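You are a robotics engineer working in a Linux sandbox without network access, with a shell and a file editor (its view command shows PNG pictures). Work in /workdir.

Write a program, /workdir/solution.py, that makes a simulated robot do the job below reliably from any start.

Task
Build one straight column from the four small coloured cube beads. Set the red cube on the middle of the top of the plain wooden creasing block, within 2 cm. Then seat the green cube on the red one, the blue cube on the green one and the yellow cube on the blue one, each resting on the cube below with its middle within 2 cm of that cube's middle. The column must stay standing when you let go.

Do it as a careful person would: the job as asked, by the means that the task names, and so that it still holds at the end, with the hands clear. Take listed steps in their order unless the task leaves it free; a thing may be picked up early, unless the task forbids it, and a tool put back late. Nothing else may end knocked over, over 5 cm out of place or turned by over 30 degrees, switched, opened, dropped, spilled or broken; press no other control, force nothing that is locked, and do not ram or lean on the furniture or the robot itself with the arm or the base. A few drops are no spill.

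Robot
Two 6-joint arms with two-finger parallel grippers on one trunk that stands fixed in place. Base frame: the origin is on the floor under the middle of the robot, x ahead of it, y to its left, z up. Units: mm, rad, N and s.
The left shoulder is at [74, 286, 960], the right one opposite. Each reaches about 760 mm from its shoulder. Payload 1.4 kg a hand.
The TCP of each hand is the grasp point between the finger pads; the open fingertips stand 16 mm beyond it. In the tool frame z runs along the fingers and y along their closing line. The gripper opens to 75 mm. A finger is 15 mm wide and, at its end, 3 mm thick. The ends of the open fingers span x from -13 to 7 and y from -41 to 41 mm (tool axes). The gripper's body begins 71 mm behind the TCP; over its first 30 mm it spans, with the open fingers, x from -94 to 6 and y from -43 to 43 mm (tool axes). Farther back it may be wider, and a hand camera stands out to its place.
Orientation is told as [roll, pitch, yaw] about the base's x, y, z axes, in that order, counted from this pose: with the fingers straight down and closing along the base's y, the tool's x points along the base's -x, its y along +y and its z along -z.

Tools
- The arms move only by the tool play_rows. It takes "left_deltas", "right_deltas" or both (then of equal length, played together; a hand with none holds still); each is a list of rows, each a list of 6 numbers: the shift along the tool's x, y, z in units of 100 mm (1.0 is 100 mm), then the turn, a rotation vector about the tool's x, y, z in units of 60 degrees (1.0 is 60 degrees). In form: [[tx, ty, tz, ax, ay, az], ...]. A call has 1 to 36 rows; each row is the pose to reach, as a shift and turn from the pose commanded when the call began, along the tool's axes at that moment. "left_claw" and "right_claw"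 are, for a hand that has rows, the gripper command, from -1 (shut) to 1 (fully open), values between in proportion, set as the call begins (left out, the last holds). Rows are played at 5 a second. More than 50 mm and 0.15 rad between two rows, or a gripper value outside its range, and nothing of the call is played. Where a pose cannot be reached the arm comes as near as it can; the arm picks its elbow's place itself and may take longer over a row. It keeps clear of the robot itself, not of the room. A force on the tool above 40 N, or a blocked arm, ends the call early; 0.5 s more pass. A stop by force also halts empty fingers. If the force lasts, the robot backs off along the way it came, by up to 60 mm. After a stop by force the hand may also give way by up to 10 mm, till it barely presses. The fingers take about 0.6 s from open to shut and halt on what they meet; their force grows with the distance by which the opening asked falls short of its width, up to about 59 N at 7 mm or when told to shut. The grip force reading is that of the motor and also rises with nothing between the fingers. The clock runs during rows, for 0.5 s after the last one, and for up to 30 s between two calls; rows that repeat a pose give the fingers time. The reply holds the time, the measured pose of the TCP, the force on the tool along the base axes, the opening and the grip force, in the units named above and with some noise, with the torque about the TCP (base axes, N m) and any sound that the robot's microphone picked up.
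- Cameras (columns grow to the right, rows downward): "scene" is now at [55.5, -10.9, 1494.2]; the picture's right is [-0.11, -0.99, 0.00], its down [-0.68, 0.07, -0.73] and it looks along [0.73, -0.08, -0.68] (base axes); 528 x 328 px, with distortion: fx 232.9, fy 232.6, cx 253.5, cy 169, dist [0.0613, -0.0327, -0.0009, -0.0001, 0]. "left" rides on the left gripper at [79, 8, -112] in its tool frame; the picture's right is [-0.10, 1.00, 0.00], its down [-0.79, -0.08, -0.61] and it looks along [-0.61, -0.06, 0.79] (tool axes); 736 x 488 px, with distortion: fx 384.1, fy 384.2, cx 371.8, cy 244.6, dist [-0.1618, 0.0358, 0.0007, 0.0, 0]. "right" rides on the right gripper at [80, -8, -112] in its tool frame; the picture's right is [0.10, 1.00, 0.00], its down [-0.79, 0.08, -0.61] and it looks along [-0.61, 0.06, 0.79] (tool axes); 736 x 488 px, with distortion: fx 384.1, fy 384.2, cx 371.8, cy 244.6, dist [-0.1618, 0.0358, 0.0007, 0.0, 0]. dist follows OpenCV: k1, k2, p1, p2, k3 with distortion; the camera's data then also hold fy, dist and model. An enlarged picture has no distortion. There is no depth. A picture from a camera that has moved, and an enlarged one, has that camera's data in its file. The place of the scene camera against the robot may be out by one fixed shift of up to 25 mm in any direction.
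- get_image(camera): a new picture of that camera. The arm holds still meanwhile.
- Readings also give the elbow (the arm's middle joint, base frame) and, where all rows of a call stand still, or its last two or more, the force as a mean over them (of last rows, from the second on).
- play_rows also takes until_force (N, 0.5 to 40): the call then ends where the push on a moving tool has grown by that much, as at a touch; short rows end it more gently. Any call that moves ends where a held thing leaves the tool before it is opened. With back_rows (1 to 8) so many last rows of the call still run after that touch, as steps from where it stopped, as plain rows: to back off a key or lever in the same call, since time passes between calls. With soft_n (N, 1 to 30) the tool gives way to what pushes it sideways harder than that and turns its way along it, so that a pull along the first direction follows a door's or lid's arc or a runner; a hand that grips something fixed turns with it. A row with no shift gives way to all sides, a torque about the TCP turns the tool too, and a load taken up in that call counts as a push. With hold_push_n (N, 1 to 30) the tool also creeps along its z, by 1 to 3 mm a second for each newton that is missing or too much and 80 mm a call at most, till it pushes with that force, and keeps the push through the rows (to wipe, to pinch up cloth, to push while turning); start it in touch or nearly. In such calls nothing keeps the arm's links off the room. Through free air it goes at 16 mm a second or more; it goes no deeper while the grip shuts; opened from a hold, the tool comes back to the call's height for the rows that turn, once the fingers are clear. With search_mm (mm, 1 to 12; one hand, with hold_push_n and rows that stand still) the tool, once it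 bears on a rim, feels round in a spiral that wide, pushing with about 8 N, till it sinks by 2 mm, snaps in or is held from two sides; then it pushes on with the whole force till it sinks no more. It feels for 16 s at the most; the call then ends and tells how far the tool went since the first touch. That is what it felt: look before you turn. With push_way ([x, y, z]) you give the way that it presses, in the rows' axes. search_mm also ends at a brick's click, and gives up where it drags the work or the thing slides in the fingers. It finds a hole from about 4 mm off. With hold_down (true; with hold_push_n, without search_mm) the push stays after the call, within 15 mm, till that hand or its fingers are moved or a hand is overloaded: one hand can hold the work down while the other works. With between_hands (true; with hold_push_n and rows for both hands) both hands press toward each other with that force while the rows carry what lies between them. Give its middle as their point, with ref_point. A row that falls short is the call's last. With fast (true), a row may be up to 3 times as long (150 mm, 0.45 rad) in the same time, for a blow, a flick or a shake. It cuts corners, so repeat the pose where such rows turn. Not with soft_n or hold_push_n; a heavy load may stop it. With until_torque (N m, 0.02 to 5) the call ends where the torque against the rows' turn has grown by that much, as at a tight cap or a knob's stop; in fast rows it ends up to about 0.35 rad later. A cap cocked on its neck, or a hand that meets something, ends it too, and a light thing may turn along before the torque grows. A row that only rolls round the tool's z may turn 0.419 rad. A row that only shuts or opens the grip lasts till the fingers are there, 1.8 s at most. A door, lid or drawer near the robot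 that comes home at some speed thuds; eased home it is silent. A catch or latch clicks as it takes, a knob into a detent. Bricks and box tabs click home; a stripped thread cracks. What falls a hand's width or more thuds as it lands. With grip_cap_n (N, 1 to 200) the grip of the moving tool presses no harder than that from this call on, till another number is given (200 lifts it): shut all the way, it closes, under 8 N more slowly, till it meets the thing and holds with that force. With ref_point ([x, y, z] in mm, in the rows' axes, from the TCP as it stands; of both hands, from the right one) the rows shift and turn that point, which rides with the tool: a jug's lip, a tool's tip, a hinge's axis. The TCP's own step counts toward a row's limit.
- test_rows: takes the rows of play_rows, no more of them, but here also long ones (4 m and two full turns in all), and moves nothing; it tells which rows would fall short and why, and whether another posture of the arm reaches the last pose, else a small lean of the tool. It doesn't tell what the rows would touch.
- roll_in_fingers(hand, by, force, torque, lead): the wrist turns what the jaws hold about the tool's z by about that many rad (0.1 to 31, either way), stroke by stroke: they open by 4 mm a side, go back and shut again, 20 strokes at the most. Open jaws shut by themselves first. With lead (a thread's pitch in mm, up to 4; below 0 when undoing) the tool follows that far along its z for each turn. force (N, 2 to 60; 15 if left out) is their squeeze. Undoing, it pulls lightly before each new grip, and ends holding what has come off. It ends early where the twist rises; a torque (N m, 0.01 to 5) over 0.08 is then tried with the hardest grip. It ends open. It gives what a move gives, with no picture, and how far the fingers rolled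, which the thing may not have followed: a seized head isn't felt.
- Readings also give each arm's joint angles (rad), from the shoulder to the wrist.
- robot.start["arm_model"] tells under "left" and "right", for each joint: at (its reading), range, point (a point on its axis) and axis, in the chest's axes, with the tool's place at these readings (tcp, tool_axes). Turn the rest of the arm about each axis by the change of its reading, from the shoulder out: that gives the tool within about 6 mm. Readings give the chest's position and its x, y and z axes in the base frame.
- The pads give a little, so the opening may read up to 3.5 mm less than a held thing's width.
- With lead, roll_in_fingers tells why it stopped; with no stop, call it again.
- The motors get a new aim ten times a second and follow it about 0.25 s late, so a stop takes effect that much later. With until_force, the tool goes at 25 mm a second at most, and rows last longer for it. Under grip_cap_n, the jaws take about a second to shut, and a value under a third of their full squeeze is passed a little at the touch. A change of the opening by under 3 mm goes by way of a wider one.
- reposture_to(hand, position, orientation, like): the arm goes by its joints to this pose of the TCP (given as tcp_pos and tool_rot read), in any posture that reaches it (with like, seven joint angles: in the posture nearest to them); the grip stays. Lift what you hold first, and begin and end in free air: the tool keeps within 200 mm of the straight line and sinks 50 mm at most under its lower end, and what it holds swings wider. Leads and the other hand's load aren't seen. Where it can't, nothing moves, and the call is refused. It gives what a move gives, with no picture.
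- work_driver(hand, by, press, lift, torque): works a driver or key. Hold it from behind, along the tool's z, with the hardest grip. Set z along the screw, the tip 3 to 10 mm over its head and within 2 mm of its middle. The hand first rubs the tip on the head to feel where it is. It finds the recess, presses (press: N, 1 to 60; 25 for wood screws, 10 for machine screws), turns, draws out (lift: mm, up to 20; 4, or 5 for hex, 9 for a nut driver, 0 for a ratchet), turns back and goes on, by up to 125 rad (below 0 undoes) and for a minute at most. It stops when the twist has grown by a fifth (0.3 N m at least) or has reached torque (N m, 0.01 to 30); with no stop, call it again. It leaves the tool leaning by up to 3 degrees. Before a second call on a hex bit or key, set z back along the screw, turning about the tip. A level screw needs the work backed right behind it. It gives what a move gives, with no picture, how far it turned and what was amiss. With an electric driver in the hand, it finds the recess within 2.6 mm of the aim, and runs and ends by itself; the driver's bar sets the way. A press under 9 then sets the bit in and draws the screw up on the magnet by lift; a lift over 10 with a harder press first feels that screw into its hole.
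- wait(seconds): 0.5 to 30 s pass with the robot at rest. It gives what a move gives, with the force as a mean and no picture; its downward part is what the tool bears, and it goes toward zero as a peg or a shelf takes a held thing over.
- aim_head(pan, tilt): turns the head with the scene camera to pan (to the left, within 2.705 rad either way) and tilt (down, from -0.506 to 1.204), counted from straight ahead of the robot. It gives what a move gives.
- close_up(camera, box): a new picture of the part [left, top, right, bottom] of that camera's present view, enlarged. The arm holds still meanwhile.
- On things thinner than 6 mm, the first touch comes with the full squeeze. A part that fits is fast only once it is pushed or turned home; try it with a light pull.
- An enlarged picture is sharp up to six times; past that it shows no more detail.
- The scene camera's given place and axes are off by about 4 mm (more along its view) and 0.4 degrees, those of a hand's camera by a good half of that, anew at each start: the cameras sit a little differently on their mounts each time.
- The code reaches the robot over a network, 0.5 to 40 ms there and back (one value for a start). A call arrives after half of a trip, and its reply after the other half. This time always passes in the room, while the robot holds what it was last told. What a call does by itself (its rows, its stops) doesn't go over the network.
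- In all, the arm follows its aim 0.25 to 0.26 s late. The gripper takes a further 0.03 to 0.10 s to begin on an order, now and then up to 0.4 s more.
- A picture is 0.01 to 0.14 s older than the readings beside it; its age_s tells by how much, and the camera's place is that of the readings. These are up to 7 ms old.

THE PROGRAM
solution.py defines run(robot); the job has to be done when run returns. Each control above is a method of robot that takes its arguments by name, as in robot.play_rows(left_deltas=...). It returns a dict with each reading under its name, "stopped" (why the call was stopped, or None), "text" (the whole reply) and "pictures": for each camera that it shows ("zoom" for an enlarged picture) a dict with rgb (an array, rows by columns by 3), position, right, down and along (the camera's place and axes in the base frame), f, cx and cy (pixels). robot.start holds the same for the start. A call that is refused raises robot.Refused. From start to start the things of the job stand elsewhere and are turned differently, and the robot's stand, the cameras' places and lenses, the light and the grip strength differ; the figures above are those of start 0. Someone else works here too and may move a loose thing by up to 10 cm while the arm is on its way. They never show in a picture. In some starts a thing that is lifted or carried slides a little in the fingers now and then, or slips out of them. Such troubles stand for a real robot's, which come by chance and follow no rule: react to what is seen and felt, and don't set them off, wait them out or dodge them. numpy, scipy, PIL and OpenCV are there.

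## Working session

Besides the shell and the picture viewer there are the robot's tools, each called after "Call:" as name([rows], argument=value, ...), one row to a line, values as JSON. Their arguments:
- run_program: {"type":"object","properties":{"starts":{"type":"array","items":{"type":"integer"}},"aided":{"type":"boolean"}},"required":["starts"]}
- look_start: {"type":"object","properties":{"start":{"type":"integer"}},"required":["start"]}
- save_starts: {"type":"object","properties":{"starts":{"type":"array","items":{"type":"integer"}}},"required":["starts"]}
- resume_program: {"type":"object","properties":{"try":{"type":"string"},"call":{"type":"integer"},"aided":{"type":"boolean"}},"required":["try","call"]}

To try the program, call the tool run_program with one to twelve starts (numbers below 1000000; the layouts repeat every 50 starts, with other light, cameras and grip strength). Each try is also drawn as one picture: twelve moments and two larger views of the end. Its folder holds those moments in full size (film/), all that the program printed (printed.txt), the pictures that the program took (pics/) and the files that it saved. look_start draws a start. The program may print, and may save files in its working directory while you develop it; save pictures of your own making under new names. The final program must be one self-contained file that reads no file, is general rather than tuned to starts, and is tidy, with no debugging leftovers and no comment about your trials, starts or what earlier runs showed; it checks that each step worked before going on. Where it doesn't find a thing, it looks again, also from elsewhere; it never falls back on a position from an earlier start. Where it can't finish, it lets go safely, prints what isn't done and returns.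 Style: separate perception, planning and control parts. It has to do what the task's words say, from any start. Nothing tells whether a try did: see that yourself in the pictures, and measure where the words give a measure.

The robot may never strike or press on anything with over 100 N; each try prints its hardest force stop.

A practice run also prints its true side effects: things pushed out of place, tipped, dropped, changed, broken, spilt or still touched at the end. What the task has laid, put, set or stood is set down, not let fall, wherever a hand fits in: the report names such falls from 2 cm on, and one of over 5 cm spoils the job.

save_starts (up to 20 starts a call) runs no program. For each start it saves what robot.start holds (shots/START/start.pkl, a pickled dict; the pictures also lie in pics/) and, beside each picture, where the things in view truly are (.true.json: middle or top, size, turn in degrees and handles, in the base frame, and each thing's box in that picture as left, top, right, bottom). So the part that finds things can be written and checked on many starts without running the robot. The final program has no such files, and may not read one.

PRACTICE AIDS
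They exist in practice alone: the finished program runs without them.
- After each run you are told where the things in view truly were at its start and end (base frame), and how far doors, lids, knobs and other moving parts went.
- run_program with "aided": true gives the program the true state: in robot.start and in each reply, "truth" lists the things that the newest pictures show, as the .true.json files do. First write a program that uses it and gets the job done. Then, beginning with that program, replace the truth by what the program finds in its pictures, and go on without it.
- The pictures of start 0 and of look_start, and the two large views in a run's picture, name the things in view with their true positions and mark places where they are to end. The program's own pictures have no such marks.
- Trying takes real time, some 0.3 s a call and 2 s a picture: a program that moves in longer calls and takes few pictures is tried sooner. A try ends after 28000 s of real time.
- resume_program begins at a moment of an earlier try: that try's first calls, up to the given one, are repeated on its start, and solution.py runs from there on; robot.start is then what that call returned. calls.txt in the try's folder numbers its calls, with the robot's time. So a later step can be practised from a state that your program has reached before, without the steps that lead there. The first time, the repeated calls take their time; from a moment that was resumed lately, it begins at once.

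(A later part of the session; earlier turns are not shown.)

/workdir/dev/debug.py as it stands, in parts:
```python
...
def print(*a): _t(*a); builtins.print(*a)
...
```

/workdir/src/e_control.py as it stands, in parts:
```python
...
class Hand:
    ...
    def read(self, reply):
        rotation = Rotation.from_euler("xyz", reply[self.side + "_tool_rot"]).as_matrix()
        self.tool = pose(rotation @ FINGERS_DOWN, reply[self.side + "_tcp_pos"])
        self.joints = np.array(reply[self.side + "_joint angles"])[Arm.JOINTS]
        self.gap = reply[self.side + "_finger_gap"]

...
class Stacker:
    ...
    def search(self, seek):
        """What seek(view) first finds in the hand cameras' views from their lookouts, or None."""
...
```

Call:
run_program(starts=[76,80])

```text
start 76: the program ran to its end; ended at 1296 s after 1327 calls; force stops 0; side effects: bead blue was dropped, not set down; picture: runs/025_start76/film.png
truly, at the start (base frame, mm): bead middle [394.0, 250.0, 746.0], turned 71.0 degrees; creasing block middle [469.0, 67.0, 752.0], turned 12.0 degrees; bead middle [616.0, 15.0, 746.0], turned -11.0 degrees; bead middle [344.0, -18.0, 746.0], turned 8.0 degrees; bead middle [435.0, -9.0, 746.0], turned 171.0 degrees; rubber stamp middle [520.0, 225.0, 777.0], turned -82.0 degrees
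truly, at the end (base frame, mm): bead middle [470.0, 68.0, 770.0], turned 98.0 degrees; creasing block middle [470.0, 64.0, 752.0], turned 13.0 degrees; bead middle [469.0, 67.0, 782.0], turned 21.0 degrees; bead middle [469.0, 67.0, 794.0], turned 106.0 degrees; bead middle [471.0, 67.0, 806.0], turned 111.0 degrees; rubber stamp middle [520.0, 225.0, 777.0], turned -82.0 degrees; folded note middle [421.0, 630.0, 744.0]; colored pencil middle [679.0, 473.0, 827.0], turned -91.0 degrees; colored pencil middle [679.0, 481.0, 826.0], turned -90.0 degrees; pencil middle [679.0, 489.0, 827.0], turned -89.0 degrees; pencil pot middle [661.0, 481.0, 788.0], turned -90.0 degrees; pen cap middle [646.0, 359.0, 745.0], turned -158.0 degrees; tape spool middle [683.0, 389.0, 784.0], turned -20.0 degrees; tape roll middle [679.0, 390.0, 783.0], turned -20.0 degrees; eraser middle [663.0, 437.0, 749.0], turned -34.0 degrees; tape dispenser middle [682.0, 388.0, 768.0], turned -20.0 degrees
truly, parts that move: top desk pedestal drawer slides from 0 (shut) to 325 (open) mm: 0 at the start, 0 to 0 on the way, 0 at the end; ink pad lid turns from 0 (shut) to 178 (open) degrees: 178 at the start, 178 to 178 on the way, 178 at the end; middle desk pedestal drawer slides from 0 (shut) to 325 (open) mm: 0 at the start, 0 to 0 on the way, 0 at the end
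Setback nothing yellow of the right shape is where it was seen
The column of four beads stands on the block.

start 80: the program ran to its end; ended at 560 s after 561 calls; force stops 0; side effects: bead blue was dropped, not set down; bead yellow was dropped, not set down; picture: runs/025_start80/film.png
truly, at the start (base frame, mm): bead middle [472.0, -33.0, 746.0], turned -175.0 degrees; creasing block middle [332.0, -86.0, 752.0], turned -149.0 degrees; bead middle [512.0, -86.0, 746.0], turned 152.0 degrees; bead middle [273.0, -283.0, 746.0], turned -41.0 degrees; bead middle [547.0, -261.0, 746.0], turned -17.0 degrees; folded note middle [371.0, 580.0, 744.0]; colored pencil middle [629.0, 423.0, 827.0], turned -91.0 degrees; colored pencil middle [629.0, 431.0, 826.0], turned -90.0 degrees; pencil middle [629.0, 439.0, 827.0], turned -89.0 degrees; pencil pot middle [611.0, 431.0, 788.0], turned -90.0 degrees; eraser middle [613.0, 387.0, 749.0], turned -34.0 degrees; tape spool middle [633.0, 339.0, 784.0], turned -20.0 degrees; tape roll middle [629.0, 340.0, 783.0], turned -20.0 degrees; pen cap middle [596.0, 309.0, 745.0], turned -158.0 degrees; tape dispenser middle [632.0, 338.0, 768.0], turned -20.0 degrees; black pen middle [618.0, 254.0, 745.0], turned -158.0 degrees
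truly, at the end (base frame, mm): bead middle [335.0, -88.0, 770.0], turned 121.0 degrees; creasing block middle [332.0, -86.0, 752.0], turned -149.0 degrees; bead middle [335.0, -88.0, 782.0], turned 120.0 degrees; bead middle [356.0, 1.0, 746.0], turned -105.0 degrees; folded note middle [371.0, 580.0, 744.0]; colored pencil middle [629.0, 423.0, 827.0], turned -91.0 degrees; colored pencil middle [629.0, 431.0, 826.0], turned -90.0 degrees; pencil middle [629.0, 439.0, 827.0], turned -89.0 degrees; pencil pot middle [611.0, 431.0, 788.0], turned -90.0 degrees; tape spool middle [633.0, 339.0, 784.0], turned -20.0 degrees; tape roll middle [629.0, 340.0, 783.0], turned -20.0 degrees; eraser middle [613.0, 387.0, 749.0], turned -34.0 degrees; pen cap middle [596.0, 309.0, 745.0], turned -158.0 degrees; tape dispenser middle [632.0, 338.0, 768.0], turned -20.0 degrees; black pen middle [618.0, 254.0, 745.0], turned -158.0 degrees; sticker tin lid middle [695.0, -272.0, 868.0], turned -80.0 degrees
truly, parts that move: ink pad lid turns from 0 (shut) to 178 (open) degrees: 178 at the start, 178 to 178 on the way, 178 at the end; top desk pedestal drawer slides from 0 (shut) to 325 (open) mm: 0 at the start, 0 to 0 on the way, 0 at the end
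Setback nothing yellow of the right shape is where it was seen
Setback: the blue bead is not to be seen.
Setback: the blue bead is not to be seen.
Setback: the blue bead is not to be seen.
Not done: the column lacks blue, yellow
```

```bash
cd /workdir && python3 dev/sum.py 025 | cut -c1-240; grep -E "^variant" runs/025_start76/trace.txt | xargs | sed 's/variant//g'
```

```text
== 025_start76
   red l c0.6 r331 l17 sw-11 sk-0 off[-8, -10, -4] | pick 11 [0.2 0.9 0.1] g11.5 | seat 6 [-0.2 0.8 0.4]->[ 0.8 -0. 0.6] 
   green l c2.8 r619 l46 sw30 sk15 off[-6, -1, -8] | pick 6 [-0.3 2.3 -1.4] g11.2 | seat 9 [0.7 1. 0.2]->[ 1.8 -0.8 0.8] 
   blue l c0.8 r417 l18 sw-35 sk-0 off[-1, 4, -1] | pick 6 [ 1. -0.9 1.1] g11.3 | seat 7 [-0.4 -0.3 0.1]->[-1.2 0.9 0.1] 
   yellow l c0.7 r477 l17 sw29 sk-0 off[-5, 2, -2] | pick 8 [0.5 0.7 1. ] g11.4 | seat 5 [0.3 0.6 0.2]->[ 1.5 -1.3 0.1] 
   yellow r c1.5 r552 l36 sw-36 sk-0 off[2, -13, 6] | pick 12 [-0.2 -0.6 1.9] g11.4 | seat 10 [ 0.3 -0.1 0.3]->[ 0.5 -0.6 0.4] 
   yellow r c1.4 r553 l36 sw-33 sk-0 off[3, -13, 6] | pick 6 [0.8 0.1 1.8] g11.1 | seat 9 [-0.2 0.2 1.6]->[ 0.8 -0. 0.6] 
   yellow r c1.4 r552 l31 sw-32 sk-0 off[3, -13, 6] | pick 9 [0.3 0.2 0.4] g11.6 | seat 8 [ 0.6 -0.1 0.9]->[-0.5 -1.3 0.1] 
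   yellow r c1.4 r554 l36 sw-32 sk-0 off[2, -13, 6] | pick 15 [-0. 0.5 0.7] g11.5 | seat 14 [0.4 1.4 0.2]->[1.3 1.1 0.8] 
   yellow r c1.3 r551 l31 sw-32 sk-0 off[2, -12, 6] | pick 5 [-0.2 1.2 -0.1] g11.4 | seat 22 [1. 1.1 0.4]->[0.9 0.2 0.4] 
   yellow r c1.2 r550 l30 sw-25 sk0 off[3, -13, 6] | pick 5 [ 0.2 0.6 -0.1] g11.5 | seat 9 [ 0.5 -0.4 0.2]->[ 0.1 -2.2 -0.2] 
   yellow r c1.4 r552 l36 sw-33 sk-0 off[3, -13, 6] | pick 8 [-0.6 -0.8 1.2] g11.5 | seat 8 [1. 0.2 0. ]->[ 1.7 -0.2 0.4] 
   yellow r c1.3 r550 l31 sw-32 sk-0 off[2, -13, 6] | pick 5 [0.2 1.1 0.6] g11.1 | seat 16 [-1.1 -0.4 0.5]->[-0.8 -0.8 0.1] 
   yellow r c1.4 r552 l31 sw-31 sk-0 off[2, -13, 5] | pick 6 [-0.8 -0.2 1.1] g11.5 | seat 7 [1. 0.9 0.1]->[1.5 0.4 0.2] 
   yellow r c1.2 r550 l30 sw-25 sk0 off[3, -12, 6] | pick 5 [ 1.5 0.2 -0.1] g11.5 | seat 6 [0.2 0. 0.3]->[-0.1 -2.3 -0.2] 
   yellow r c1.3 r552 l30 sw-29 sk-0 off[2, -13, 6] | pick 5 [ 1. 0.6 -0.2] g11.7 | seat 8 [-0.5 0.1 0.3]->[ 0. -0.3 0.2] 
   yellow r c1.3 r553 l29 sw-15 sk0 off[2, -13, 5] | pick 5 [0.7 0. 0.1] g11.7 | (1 steps) !SOUND call 1186 ['heard: thud'] | !Setback nothing yellow of the right shape is where it was seen #558y.39 #565b.02 #566b.34 #568y.06 #569y.09 #570y
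   blue l c10.2 r455 l45 sw-51 sk15 off[-3, -6, -7] | pick 11 [-1. -0.7 0.4] g11.6 | seat 5 [-0.8 0.7 0.2]->[ 0.2 -0.3 0.3] 
   yellow l c0.6 r318 l17 sw12 sk-0 off[-7, -6, -4] | pick 6 [-0.5 0.2 0.3] g11.3 | seat 6 [0.1 0.5 0.7]->[-1.3 0.4 0.1] 
== 025_start80
   red r c2.1 r497 l41 sw65 sk0 off[0, 12, -4] | pick 5 [-0. -0.2 1.2] g10.9 | seat 5 [ 0.3 -0.1 0.2]->[1.3 0.5 0.2] #3r.42
   green r c0.9 r501 l19 sw40 sk-0 off[-3, 6, -5] | pick 6 [-1.3 1.8 -1.9] g11.5 | seat 5 [ 0.2 -0.3 0.8]->[-0.4 -0.6 0.9] 
   VETO 1 | VETO 2 | blue r c1.1 r214 l19 sw48 sk-0 off[-1, 10, -6] | pick 6 [-0.2 -0.2 0.1] g11.2 | seat 5 [-0.4 0.2 0.3]->[-0.1 0.2 0.2] 
   yellow r c0.6 r482 l18 sw-18 sk-0 off[-12, 7, -5] | pick 5 [-1.6 1.4 -1.5] g11.4 | seat 12 [0.2 0.5 0.6]->[-1.3 -0.1 0.3] 
   yellow l c0.9 r495 l25 sw-8 sk-0 off[-1, -11, 12] | pick 5 [0. 0.4 0.1] g10.9 | seat 5 [ 0.5 -0.6 0.4]->[ 0.5 -0.6 0.5] 
   yellow l c0.9 r496 l25 sw-8 sk-0 off[-1, -12, 12] | pick 4 [0.9 0.7 0.1] g11.5 | seat 5 [-0.3 0.1 0.5]->[0.2 0.6 0.9] 
   yellow l c0.9 r496 l25 sw-8 sk-0 off[-1, -12, 12] | pick 5 [0.1 0.1 0.6] g11.1 | seat 5 [0.8 1.2 0.5]->[ 0.1 -1.5 -0. ] 
   yellow l c0.9 r496 l25 sw-8 sk-0 off[-1, -12, 12] | pick 5 [ 0. -0. 0.9] g11.7 | (1 steps) !SOUND call 477 ['heard: thud'] | !Setback nothing yellow of the right shape is where it was seen | !Setback: the blue bead is not to be seen. | !
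 0  0  0  0  0  0  0  0  0  0  1  1  0  0  1  1  0  0  1  1  0  0  1  1  0  0  1  1  0  0  1  1  1  1  1  1
```

```bash
cd /workdir && for s in 76 80; do n=$(grep -n "SOUND" runs/025_start$s/trace.txt | head -1| cut -d: -f1); sed -n "$((n-24)),$((n+7))p" runs/025_start$s/trace.txt | cut -c1-150; echo; done
```

```text
  right n3 at [469.9  71.9 807.8] moved [-0.1  0.3 -4.4] lag [2.5 0.1 7.5] ang 0.011 lean 29 gap 29.4 F [-2. -1.  0.] hw [ 4 12  8  8] ld [ 2 12  8 -8
    fit#557 yellow k0 sup 0.89 at [471.5  73.1 810.7] d [0.  0.3 0.4] tilt [-1.   4.1] drot [0.1 0.1 0.1] f2269
  > error [0.7 0.  0.1] rot [ 0.2 -0.1  0.3]
take
variant 1
  right n7 at [470.1  71.7 804. ] moved [ 0.5 -0.1 -3.8] lag [ 2.7 -0.1  3.7] ang 0.008 lean 29 gap 11.7 F [ 0. -1.  2.] hw [ 4 12  8  8] ld [ 2 12  6
  right n4 at [466.4  67.6 820.4] moved [-3.7 -4.2 16.4] lag [ -1.   -4.3 -13.6] ang 0.027 lean 27 gap 11.7 F [-4. -4. -2.] hw [ 4 17  3  2] ld [  4 -
taken 11.7
    fit#558 yellow k0 sup 0.39 at [469.1  69.3 822.3] d [ 0.9  0.5 -0.7] tilt [-0.   5.2] drot [ 0.3 -0.3  1.1] f2273
    fit#559 yellow k0 sup 0.96 at [468.6  69.4 827.4] d [0.4 0.6 4.3] tilt [-0.3  5.5] drot [-13.   24.7  -2.8] f2273
    fit#560 yellow k0 sup 0.96 at [468.7  69.5 827.7] d [ 0.1  0.  -0.1] tilt [-0.3  5.5] drot [0. 0. 0.] f2257
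  right n7 at [467.   68.4 829.6] moved [0.8 0.8 8.9] lag [ -0.4  -3.5 -12.6] ang 0.025 lean 27 gap 11.7 F [ 0.  0. -2.] hw [ 4 17  3  2] ld [  4 -17 
  right n10 at [468.8  76.5 839.3] moved [1.7 8.2 9.8] lag [ 0.2 -2.1 -2.9] ang 0.011 lean 29 gap 11.7 F [-3. -3. -1.] hw [ 5 11  6  5] ld [ 0  2 -6  
  right n7 at [468.8  76.6 839.4] moved [0.  0.1 0.1] lag [ 0.2 -2.  -2.8] ang 0.010 lean 29 gap 11.7 F [-3. -3. -1.] hw [ 5 11  6  5] ld [ 0  2 -6  5
    fit#561 yellow k0 sup 0.95 at [471.7  77.1 846.5] d [ 0.2  0.1 -0.1] tilt [0.5 0.2] drot [-0.   0.2 -0. ] f2284
    fit#562 blue k0 sup 0.92 at [474.   77.8 833. ] d [ 2.6 -1.4 33.6] tilt [ 0.4 -0.4] drot [0.4 0.4 2. ] f767
    fit#563 blue k0 sup 0.92 at [472.8  77.4 833.9] d [-1.2 -0.4  0.9] tilt [0.3 0.1] drot [-0.6 -0.1 -2.5] f2262
  right n13 at [469.6  76.9 866.5] moved [ 0.9  0.5 27.1] lag [ -2.1  -0.8 -13.9] ang 0.025 lean 29 gap 11.7 F [ 1.  1. -2.] hw [ 5 11  6  5] ld [ -5 
    fit#564 yellow k0 sup 0.96 at [472.5  78.1 873.6] d [-0. -0.  0.] tilt [0.6 0.2] drot [ 0. -0.  0.] f2275
    fit#565 blue k0 sup 0.02 at [473.2  77.5 833.4] d [ 0.4  0.2 -0.4] tilt [0.3 0.1] drot [0.  0.1 0.2] f2158
    fit#566 blue k0 sup 0.34 at [473.5  78.7 851.6] d [ 0.7  1.3 17.7] tilt [-0.4 -0.9] drot [ 1.1 -0.7 14.7] f1860
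    fit#567 blue k0 sup 0.94 at [473.   78.3 861.5] d [-0.5 -0.4  9.9] tilt [-0.1  0. ] drot [-1.   0.3 -1. ] f2241
  > error [0.4 0.3 0.2] rot [ -0.2  -0.6 -14.3]
variant 1
SOUND call 1186 ['heard: thud']
  right n4 at [470.7  76.8 869.8] moved [0.9 0.1 3.2] lag [ -1.   -0.9 -10.6] ang 0.016 lean 29 gap 29.6 F [ 3.  5. -1.] hw [ 5 11  7  7] ld [ -4 -11 
  right n8 at [472.   77.5 900.2] moved [ 1.3  0.7 30.3] lag [ 0.3 -0.2 -4.7] ang 0.009 lean 30 gap 29.6 F [ 1.  1. -2.] hw [5 6 7 7] ld [-4  6 -7  7]
    fit#568 yellow k0 sup 0.06 at [474.2  79.2 872. ] d [ 1.7  1.2 -1.7] tilt [1.1 0.3] drot [-0.1  0.5  0.4] f2171
    fit#569 yellow k0 sup 0.09 at [473.   78.3 873.4] d [ 0.5  0.2 -0.3] tilt [1. 1.] drot [ -1.1   0.2 -22.2] f1833
    fit#570 yellow k0 sup 0.08 at [469.2  76.2 876.6] d [-3.8 -2.1  3.2] tilt [2.4 1.4] drot [-0.4  1.4  0.2] f2199
Setback nothing yellow of the right shape is where it was seen
  right n7 at [465.2  70.7 913.5] moved [-6.6 -6.4 13.6] lag [ 1.7  0.9 -6.5] ang 0.008 lean 30 gap 29.6 F [ 3.  3. -0.] hw [5 6 5 8] ld [-4 -6  5  8]

  > error [ 0.4 -0.9  3.3] rot [ 0.4 -0.2 -0.1]
  left n3 at [ 330.5 -108.8  818.1] moved [-0.5  0.9 -2.8] lag [ 0.9 -2.2  6.8] ang 0.014 lean 24 gap 30.4 F [ 0. -0.  0.] hw [ 5 15 12  8] ld [ 4 15 
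    fit#197 yellow k0 sup 0.83 at [ 330.8 -111.3  820.6] d [-0.6  0.1 -0.1] tilt [-6.5  1.8] drot [-0. -0.  0.] f2271
  > error [ 0.  -0.   0.9] rot [ 0.4 -0.1 -0.2]
take
variant 1
  left n7 at [ 330.2 -107.6  815. ] moved [ 0.2  1.6 -3.4] lag [ 0.6 -1.   3.6] ang 0.007 lean 24 gap 11.7 F [-1.  1.  1.] hw [ 5 15 12  8] ld [ 4 12 
  left n4 at [ 327.9 -103.2  834.6] moved [-2.3  4.3 19.7] lag [ -1.7   3.3 -10.3] ang 0.019 lean 22 gap 11.7 F [-0.  0. -2.] hw [ 5 15  3  3] ld [  4
taken 11.7
    fit#198 yellow k0 sup 0.88 at [ 328.7 -106.9  840.6] d [ 0.2 -1.1  3.7] tilt [-6.8 -0.2] drot [ 0.3 -1.2  0.2] f2251
    fit#199 yellow k0 sup 0.88 at [ 328.7 -106.9  840.7] d [-0.  0.  0.] tilt [-6.9 -0.2] drot [ 0.1 -0.2  0.1] f2275
  left n3 at [ 328.4 -103.7  839.5] moved [ 0.8 -0.2  4.7] lag [ -1.2   2.8 -10.3] ang 0.019 lean 22 gap 11.7 F [ 0.  0. -3.] hw [ 5 17  3  3] ld [  4
  left n4 at [337.7 -95.4 852.3] moved [ 9.3  8.4 12.8] lag [0.2 0.5 2.5] ang 0.013 lean 20 gap 11.6 F [-4.  5. -1.] hw [ 2 10  3  3] ld [-2 10 -3  3]
  left n3 at [337.7 -95.4 852.3] moved [0. 0. 0.] lag [0.2 0.5 2.5] ang 0.013 lean 20 gap 11.6 F [-3.  5. -1.] hw [ 3 10  3  3] ld [-3 10 -3  3] sp 63
    fit#200 yellow k0 sup 0.88 at [339.3 -99.  858.1] d [-0.  0.  0.] tilt [-0.7  0.1] drot [-0.1  0.1 -0. ] f2275
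    fit#201 blue k0 sup 0.96 at [339.  -99.2 844.5] d [-0.6 -0.1 38.9] tilt [0.7 0.9] drot [-0.9  0.7 -0.8] f825
    fit#202 blue k0 sup 0.94 at [338.6 -98.2 845.5] d [-0.4  1.   1.1] tilt [0.5 1.1] drot [-0.2 -0.2  0.2] f2235
  left n10 at [337.3 -94.5 883.2] moved [ 0.   1.3 30.9] lag [ -1.5   1.2 -10.3] ang 0.018 lean 20 gap 11.6 F [-0. -2. -2.] hw [ 3 20  3  3] ld [ -3 -
    fit#203 yellow k0 sup 0.88 at [339.2 -98.  889.1] d [-0.  0.  0.] tilt [0.7 0.8] drot [-0.   0.   0.1] f2275
    fit#204 blue k0 sup 0.05 at [ 340.6 -104.3  852.1] d [ 2.1 -6.1  6.5] tilt [0.5 1.1] drot [-0.   0.   0.2] f2158
    fit#205 blue k0 sup 0.39 at [338.3 -98.8 865.9] d [-0.3 -0.5 20.3] tilt [2.2 1.8] drot [-0.7  1.7 -0.7] f1982
    fit#206 blue k0 sup 0.94 at [338.2 -97.5 876.6] d [-0.1  1.3 10.7] tilt [2.  1.8] drot [-0.  -0.2 -0.2] f2238
  > error [-0.2 -1.1  0.6] rot [ 0.2 -1.6  0.7]
variant 1
SOUND call 477 ['heard: thud']
  left n4 at [337.1 -94.4 884.9] moved [-0.   0.6  1.5] lag [-1.7  1.3 -8.6] ang 0.020 lean 20 gap 29.6 F [-2.  1. -2.] hw [ 3 20  3  3] ld [  0 -20  
  left n4 at [337.1 -93.7 909.7] moved [-0.   0.7 24.7] lag [ -1.7   2.  -10.3] ang 0.019 lean 20 gap 29.6 F [-1.  1. -2.] hw [ 3 20  3  3] ld [  2 -2
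    fit#207 yellow k0 sup 0.01 at [339.  -97.9 889.7] d [-0.1  0.2  0.5] tilt [0.6 0.6] drot [ 0.2 -0.1 -0.1] f2235
    fit#208 yellow k0 sup 0.02 at [355.9 -99.1 901.8] d [16.8 -1.  12.6] tilt [ 1.2 -0.1] drot [ 1.2  0.6 20.6] f1921
    fit#209 yellow k0 sup 0.02 at [ 366.2 -103.3  914.4] d [10.3 -4.3 12.6] tilt [ 1.1 -0.5] drot [ 0.4 -0.1 -0.5] f2258
Setback nothing yellow of the right shape is where it was seen
  left n3 at [337.2 -93.4 910.4] moved [0.3 0.7 0.2] lag [-1.6  2.3 -9.6] ang 0.019 lean 20 gap 29.6 F [-1.  0. -2.] hw [ 3 20  3  3] ld [  2 -20  -1 
```

```bash
cd /workdir && cat > dev/an9.py <<'E'
import sys,glob,re,numpy as np
np.set_printoptions(precision=1,suppress=True)
S={0:[],1:[]};C={0:[],1:[]}
def vec(l,key): return np.array(re.search(key+r' \[(.*?)\]',l)[1].split(),float)
for d in sorted(sum((glob.glob(f'/workdir/runs/{a}*') for a in sys.argv[1:]),[])):
    L=open(d+'/trace.txt').read().split('\n');v=0
    for i,l in enumerate(L):
        if l.startswith('variant'): v=int(l.split()[1])
        if l.startswith('taken'):
            C[v].append(np.r_[vec(L[i-2],'moved'),vec(L[i-3],'moved')[2] if 'moved' in L[i-3] else 0])
        if l.startswith('seated'):
            c=l.split()[1]
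            j=max(k for k in range(i) if L[k].startswith('  > error'))
            def rel(n):
                F=[x for x in L[:n] if x.startswith('    fit#')]
                b=[x for x in F if x.split()[1]==c][-1];return vec(b,'at')-vec(F[-1],'at')
            mv=[vec(x,'moved') for x in L[j:i] if 'moved' in x]
            S[v].append(rel(i)-rel(j));print(d[-7:],v,c,'before',rel(j),'shift',rel(i)-rel(j),'moves',*mv[:-1],L[j][L[j].index('rot'):])
for v in S:
    if S[v]:
        s=np.hypot(*np.array(S[v])[:,:2].T);c=np.array(C[v])
        print(v,'release shift',np.sort(s));print('  closing z',np.sort(c[:,2]),'xy',np.sort(np.hypot(*c[:,:2].T)),'relax z',np.sort(c[:,3]))
E
python3 dev/an9.py 025 | cut -c1-200
```

```text
start76 0 red before [-0.3 -0.3  6.4] shift [0.  0.1 0.2] moves [0.4 0.9 0.5] [ 1.2 -0.6  1. ] rot [ 0.2 -0.1  0. ]
start76 0 green before [-0.3  0.2 12.2] shift [-0.7 -0.1  0.6] moves [-0.6  0.2  0.6] [ 0.  -0.1  0.1] rot [-1.1  0.4 -1.2]
start76 0 blue before [ 2.1 -0.8 12.1] shift [ 0.  -0.1 -0.1] moves [-0.6 -0.9  0.6] [-0.1 -0.1  0. ] rot [-0.  -0.1  0.7]
start76 0 yellow before [-0.2  0.2 12.2] shift [-0.8  0.5 -0.1] moves [-1.4 -0.1  0.7] [-0. -0.  0.] rot [0.5 0.  0.2]
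start76 0 yellow before [-1.3  1.5 12.2] shift [ 0.5 -0.2  0.1] moves [0.6 0.5 1.1] [ 0.3 -0.3 -0.3] rot [-0.1  0.4 -0.6]
start76 1 yellow before [-0.1  1.2 13.6] shift [-0.8 -0.5 -1. ] moves [0.  0.4 0.1] rot [-0.7  0.6  0.6]
start76 0 yellow before [-1.   1.2 12.9] shift [ 1.   0.9 -0.8] moves [ 1.1  0.7 -0.3] [0.2 0.1 1.6] rot [-0.4  1.1 -0. ]
start76 1 yellow before [-0.5 -0.1 12. ] shift [-0.7 -0.3  0.7] moves [ 0.5  0.  -0.5] rot [-0.1  0.2  0.1]
start76 0 yellow before [-1.2 -0.1 12.4] shift [0.2 0.5 0. ] moves [-0.2  0.3  1.6] [0.2 0.2 0.3] rot [-0.3  1.3  0.2]
start76 1 yellow before [-1.1  1.4 12.2] shift [ 0.3  1.6 -0.4] moves [-0.   0.1  0. ] rot [ 0.5  0.3 -1. ]
start76 0 yellow before [-1.6  0.7 11.8] shift [-0.3 -0.   0.6] moves [0.9 0.4 0.7] [ 0.2  0.  -0.2] rot [ 0.4  0.1 -0.8]
start76 1 yellow before [ 0.6  1.8 12.4] shift [-0.2  0.  -0.4] moves [ 0.5 -0.1 -0.3] rot [ 0.5 -0.1  0.1]
start76 0 yellow before [-1.4  0.1 12. ] shift [-0.2  0.1  0.2] moves [ 1.6 -1.1  0.1] [-0.2  0.4  0.1] rot [ 0.1 -0.   0. ]
start76 1 yellow before [-0.7  0.8 12.3] shift [ 0.1  2.4 -0.6] moves [0.4 0.2 0.2] rot [ 1.8 -0.1 -0.5]
start76 0 yellow before [-0.1  1.3 12.2] shift [-0.2 -0.1  0. ] moves [ 1.3  0.5 -0.6] [-0.1  0.1  0.1] rot [ 0.8 -2.  -0.4]
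start76 1 blue before [ 0.5 -0.1 12.2] shift [-0.1  0.3  0.1] moves [ 0.5 -0.2 -0.7] rot [-0.3  0.4  0.2]
start76 1 yellow before [ 2.  -0.3 12.7] shift [ 0.1  0.1 -0.6] moves [ 0.7 -0.6 -0.9] rot [-0.2  0.   0.1]
start80 0 red before [ 0.1 -0.1  6.2] shift [0.9 1.3 0. ] moves [2.4 0.9 1.3] [0.4 0.2 0.2] rot [-0.6 -0.2 -0.7]
start80 0 green before [ 0.7  0.1 12.9] shift [-0.5 -0.5  0. ] moves [0.3 0.4 0.2] [0.1 0.  0. ] rot [ 0.1 -0.4 -0.5]
start80 0 blue before [-0.1  0.6 12.3] shift [ 0.2 -0.3 -0.1] moves [0.4 0.1 0.4] [0.1 0.  0. ] rot [-0.3 -0.1 -0.1]
start80 0 yellow before [-0.2  0.4 12.6] shift [-0.5 -0.8 -0.3] moves [-0.3 -0.7 -0.3] [ 0.3 -0.1  0.1] rot [-0.6  0.5 -0.1]
start80 0 yellow before [-0.5  0.1 12.6] shift [-0.1  0.  -0.2] moves [1.  0.8 0.7] [-0.1 -0.1  0. ] rot [-0.2 -0.2  0.3]
start80 1 yellow before [-1.5  0.5 12.4] shift [0.1 0.5 0.5] moves [-0.2  0.8 -1.7] rot [-0.  -0.7  0.3]
start80 0 yellow before [-1.2  1.8 12.5] shift [ 0.7 -2.7 -0.6] moves [2.4 0.5 1.9] [-0.8 -0.8  0. ] rot [-0.2  0.1  0.2]
0 release shift [0.1 0.1 0.1 0.2 0.2 0.3 0.4 0.5 0.5 0.7 0.7 0.9 0.9 1.3 1.6 2.8]
  closing z [-1.  -0.8 -0.5 -0.3 -0.2 -0.1  0.1  0.1  0.1  0.3  0.5  0.5  1.2  1.5
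  1.6  2.7] xy [0.1 0.1 0.1 0.3 0.5 0.5 0.5 0.6 0.6 0.8 1.3 1.3 1.4 1.8 2.6 2.8] relax z [-3.7 -2.  -0.3 -0.   0.1  0.1  0.1  0.1  0.1  0.4  0.9  1.1  1.1  1.6
  1.9  2.7]
1 release shift [0.1 0.2 0.3 0.5 0.8 0.9 1.6 2.4]
  closing z [-3.8 -3.4 -2.1 -1.7 -1.6 -0.9 -0.8 -0.5 -0.1  0.2] xy [0.4 0.4 0.5 0.6 0.7 0.8 1.  1.4 1.6 2.1] relax z [0. 0. 0. 0. 0. 0. 0. 0. 0. 0.]
```

```bash
cd /workdir && for d in runs/017* runs/018* runs/014*; do echo -n "${d:9:12} "; python3 dev/sum.py ${d:5} | grep -oE " [lr] c[0-9.]+ r[0-9]+ [^|]*off\[[^]]*\]" | sed -E 's/ ([lr]) c.*off/\1/' | head -6 | xargs; done
```

```text
start0 r[-5, 15, 1] r[-12, 8, 12] r[-8, 7, 3] r[-14, 5, 13] r[-13, 14, 5]
start22 r[-4, 13, 9] r[-8, 12, 5] r[-2, 10, -1] r[-8, 12, 5]
start7 r[-3, 12, 3] r[-5, 10, 2] r[-6, 9, 0] r[-6, 9, 5]
start55 r[-2, -6, -2] r[-4, 0, -3] r[-2, 1, -3] r[-5, 3, 0]
start59 r[-6, 7, 7] l[-1, -3, -10] r[-6, 7, 4] r[-10, 2, 6]
start65 r[-6, 26, 15] l[5, -6, 5] r[6, 13, 7] r[5, 22, 11]
start70 l[-10, 0, -2] r[-19, 8, 5] r[-18, 11, 1] r[-18, 12, 2]
start71 r[5, 31, 10] r[3, 28, 17] r[7, 19, 4] r[12, 19, 8]
start73 l[-13, -6, -2] r[-6, -3, -5] r[-6, -9, -1] r[-10, -8, -2]
start76 l[-7, -10, -4] l[-6, -2, -8] l[-1, 4, -1] l[-5, 1, -2] l[-7, -4, -4] r[4, -12, 8]
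start79 l[-1, -20, 1] l[0, -22, 0] r[1, -8, -1] l[-2, -18, 2]
start80 r[0, 11, -4] r[-3, 5, -5] r[-12, 8, -6] r[-12, 9, -6] r[-12, 9, -6] r[-12, 9, -6]
start86 l[-11, 1, -2] l[-9, -1, -1] r[-10, 3, -2] l[-12, 0, -2]
start0 r[-4, 15, 1] r[-10, 8, 12] r[-8, 6, 2] r[-13, 5, 2]
start14 r[2, 10, 2] r[-1, 13, 1] r[2, 15, -2] r[1, 15, 0]
start22 r[-4, 13, 10] r[-7, 12, 7] r[-7, 12, 8] r[-7, 14, 4] r[-2, 9, -1] r[-7, 11, 7]
start33 r[-6, -13, 0] r[-8, -8, 6] r[-10, 0, 2] r[-5, -9, 0] r[-11, -22, 1]
```

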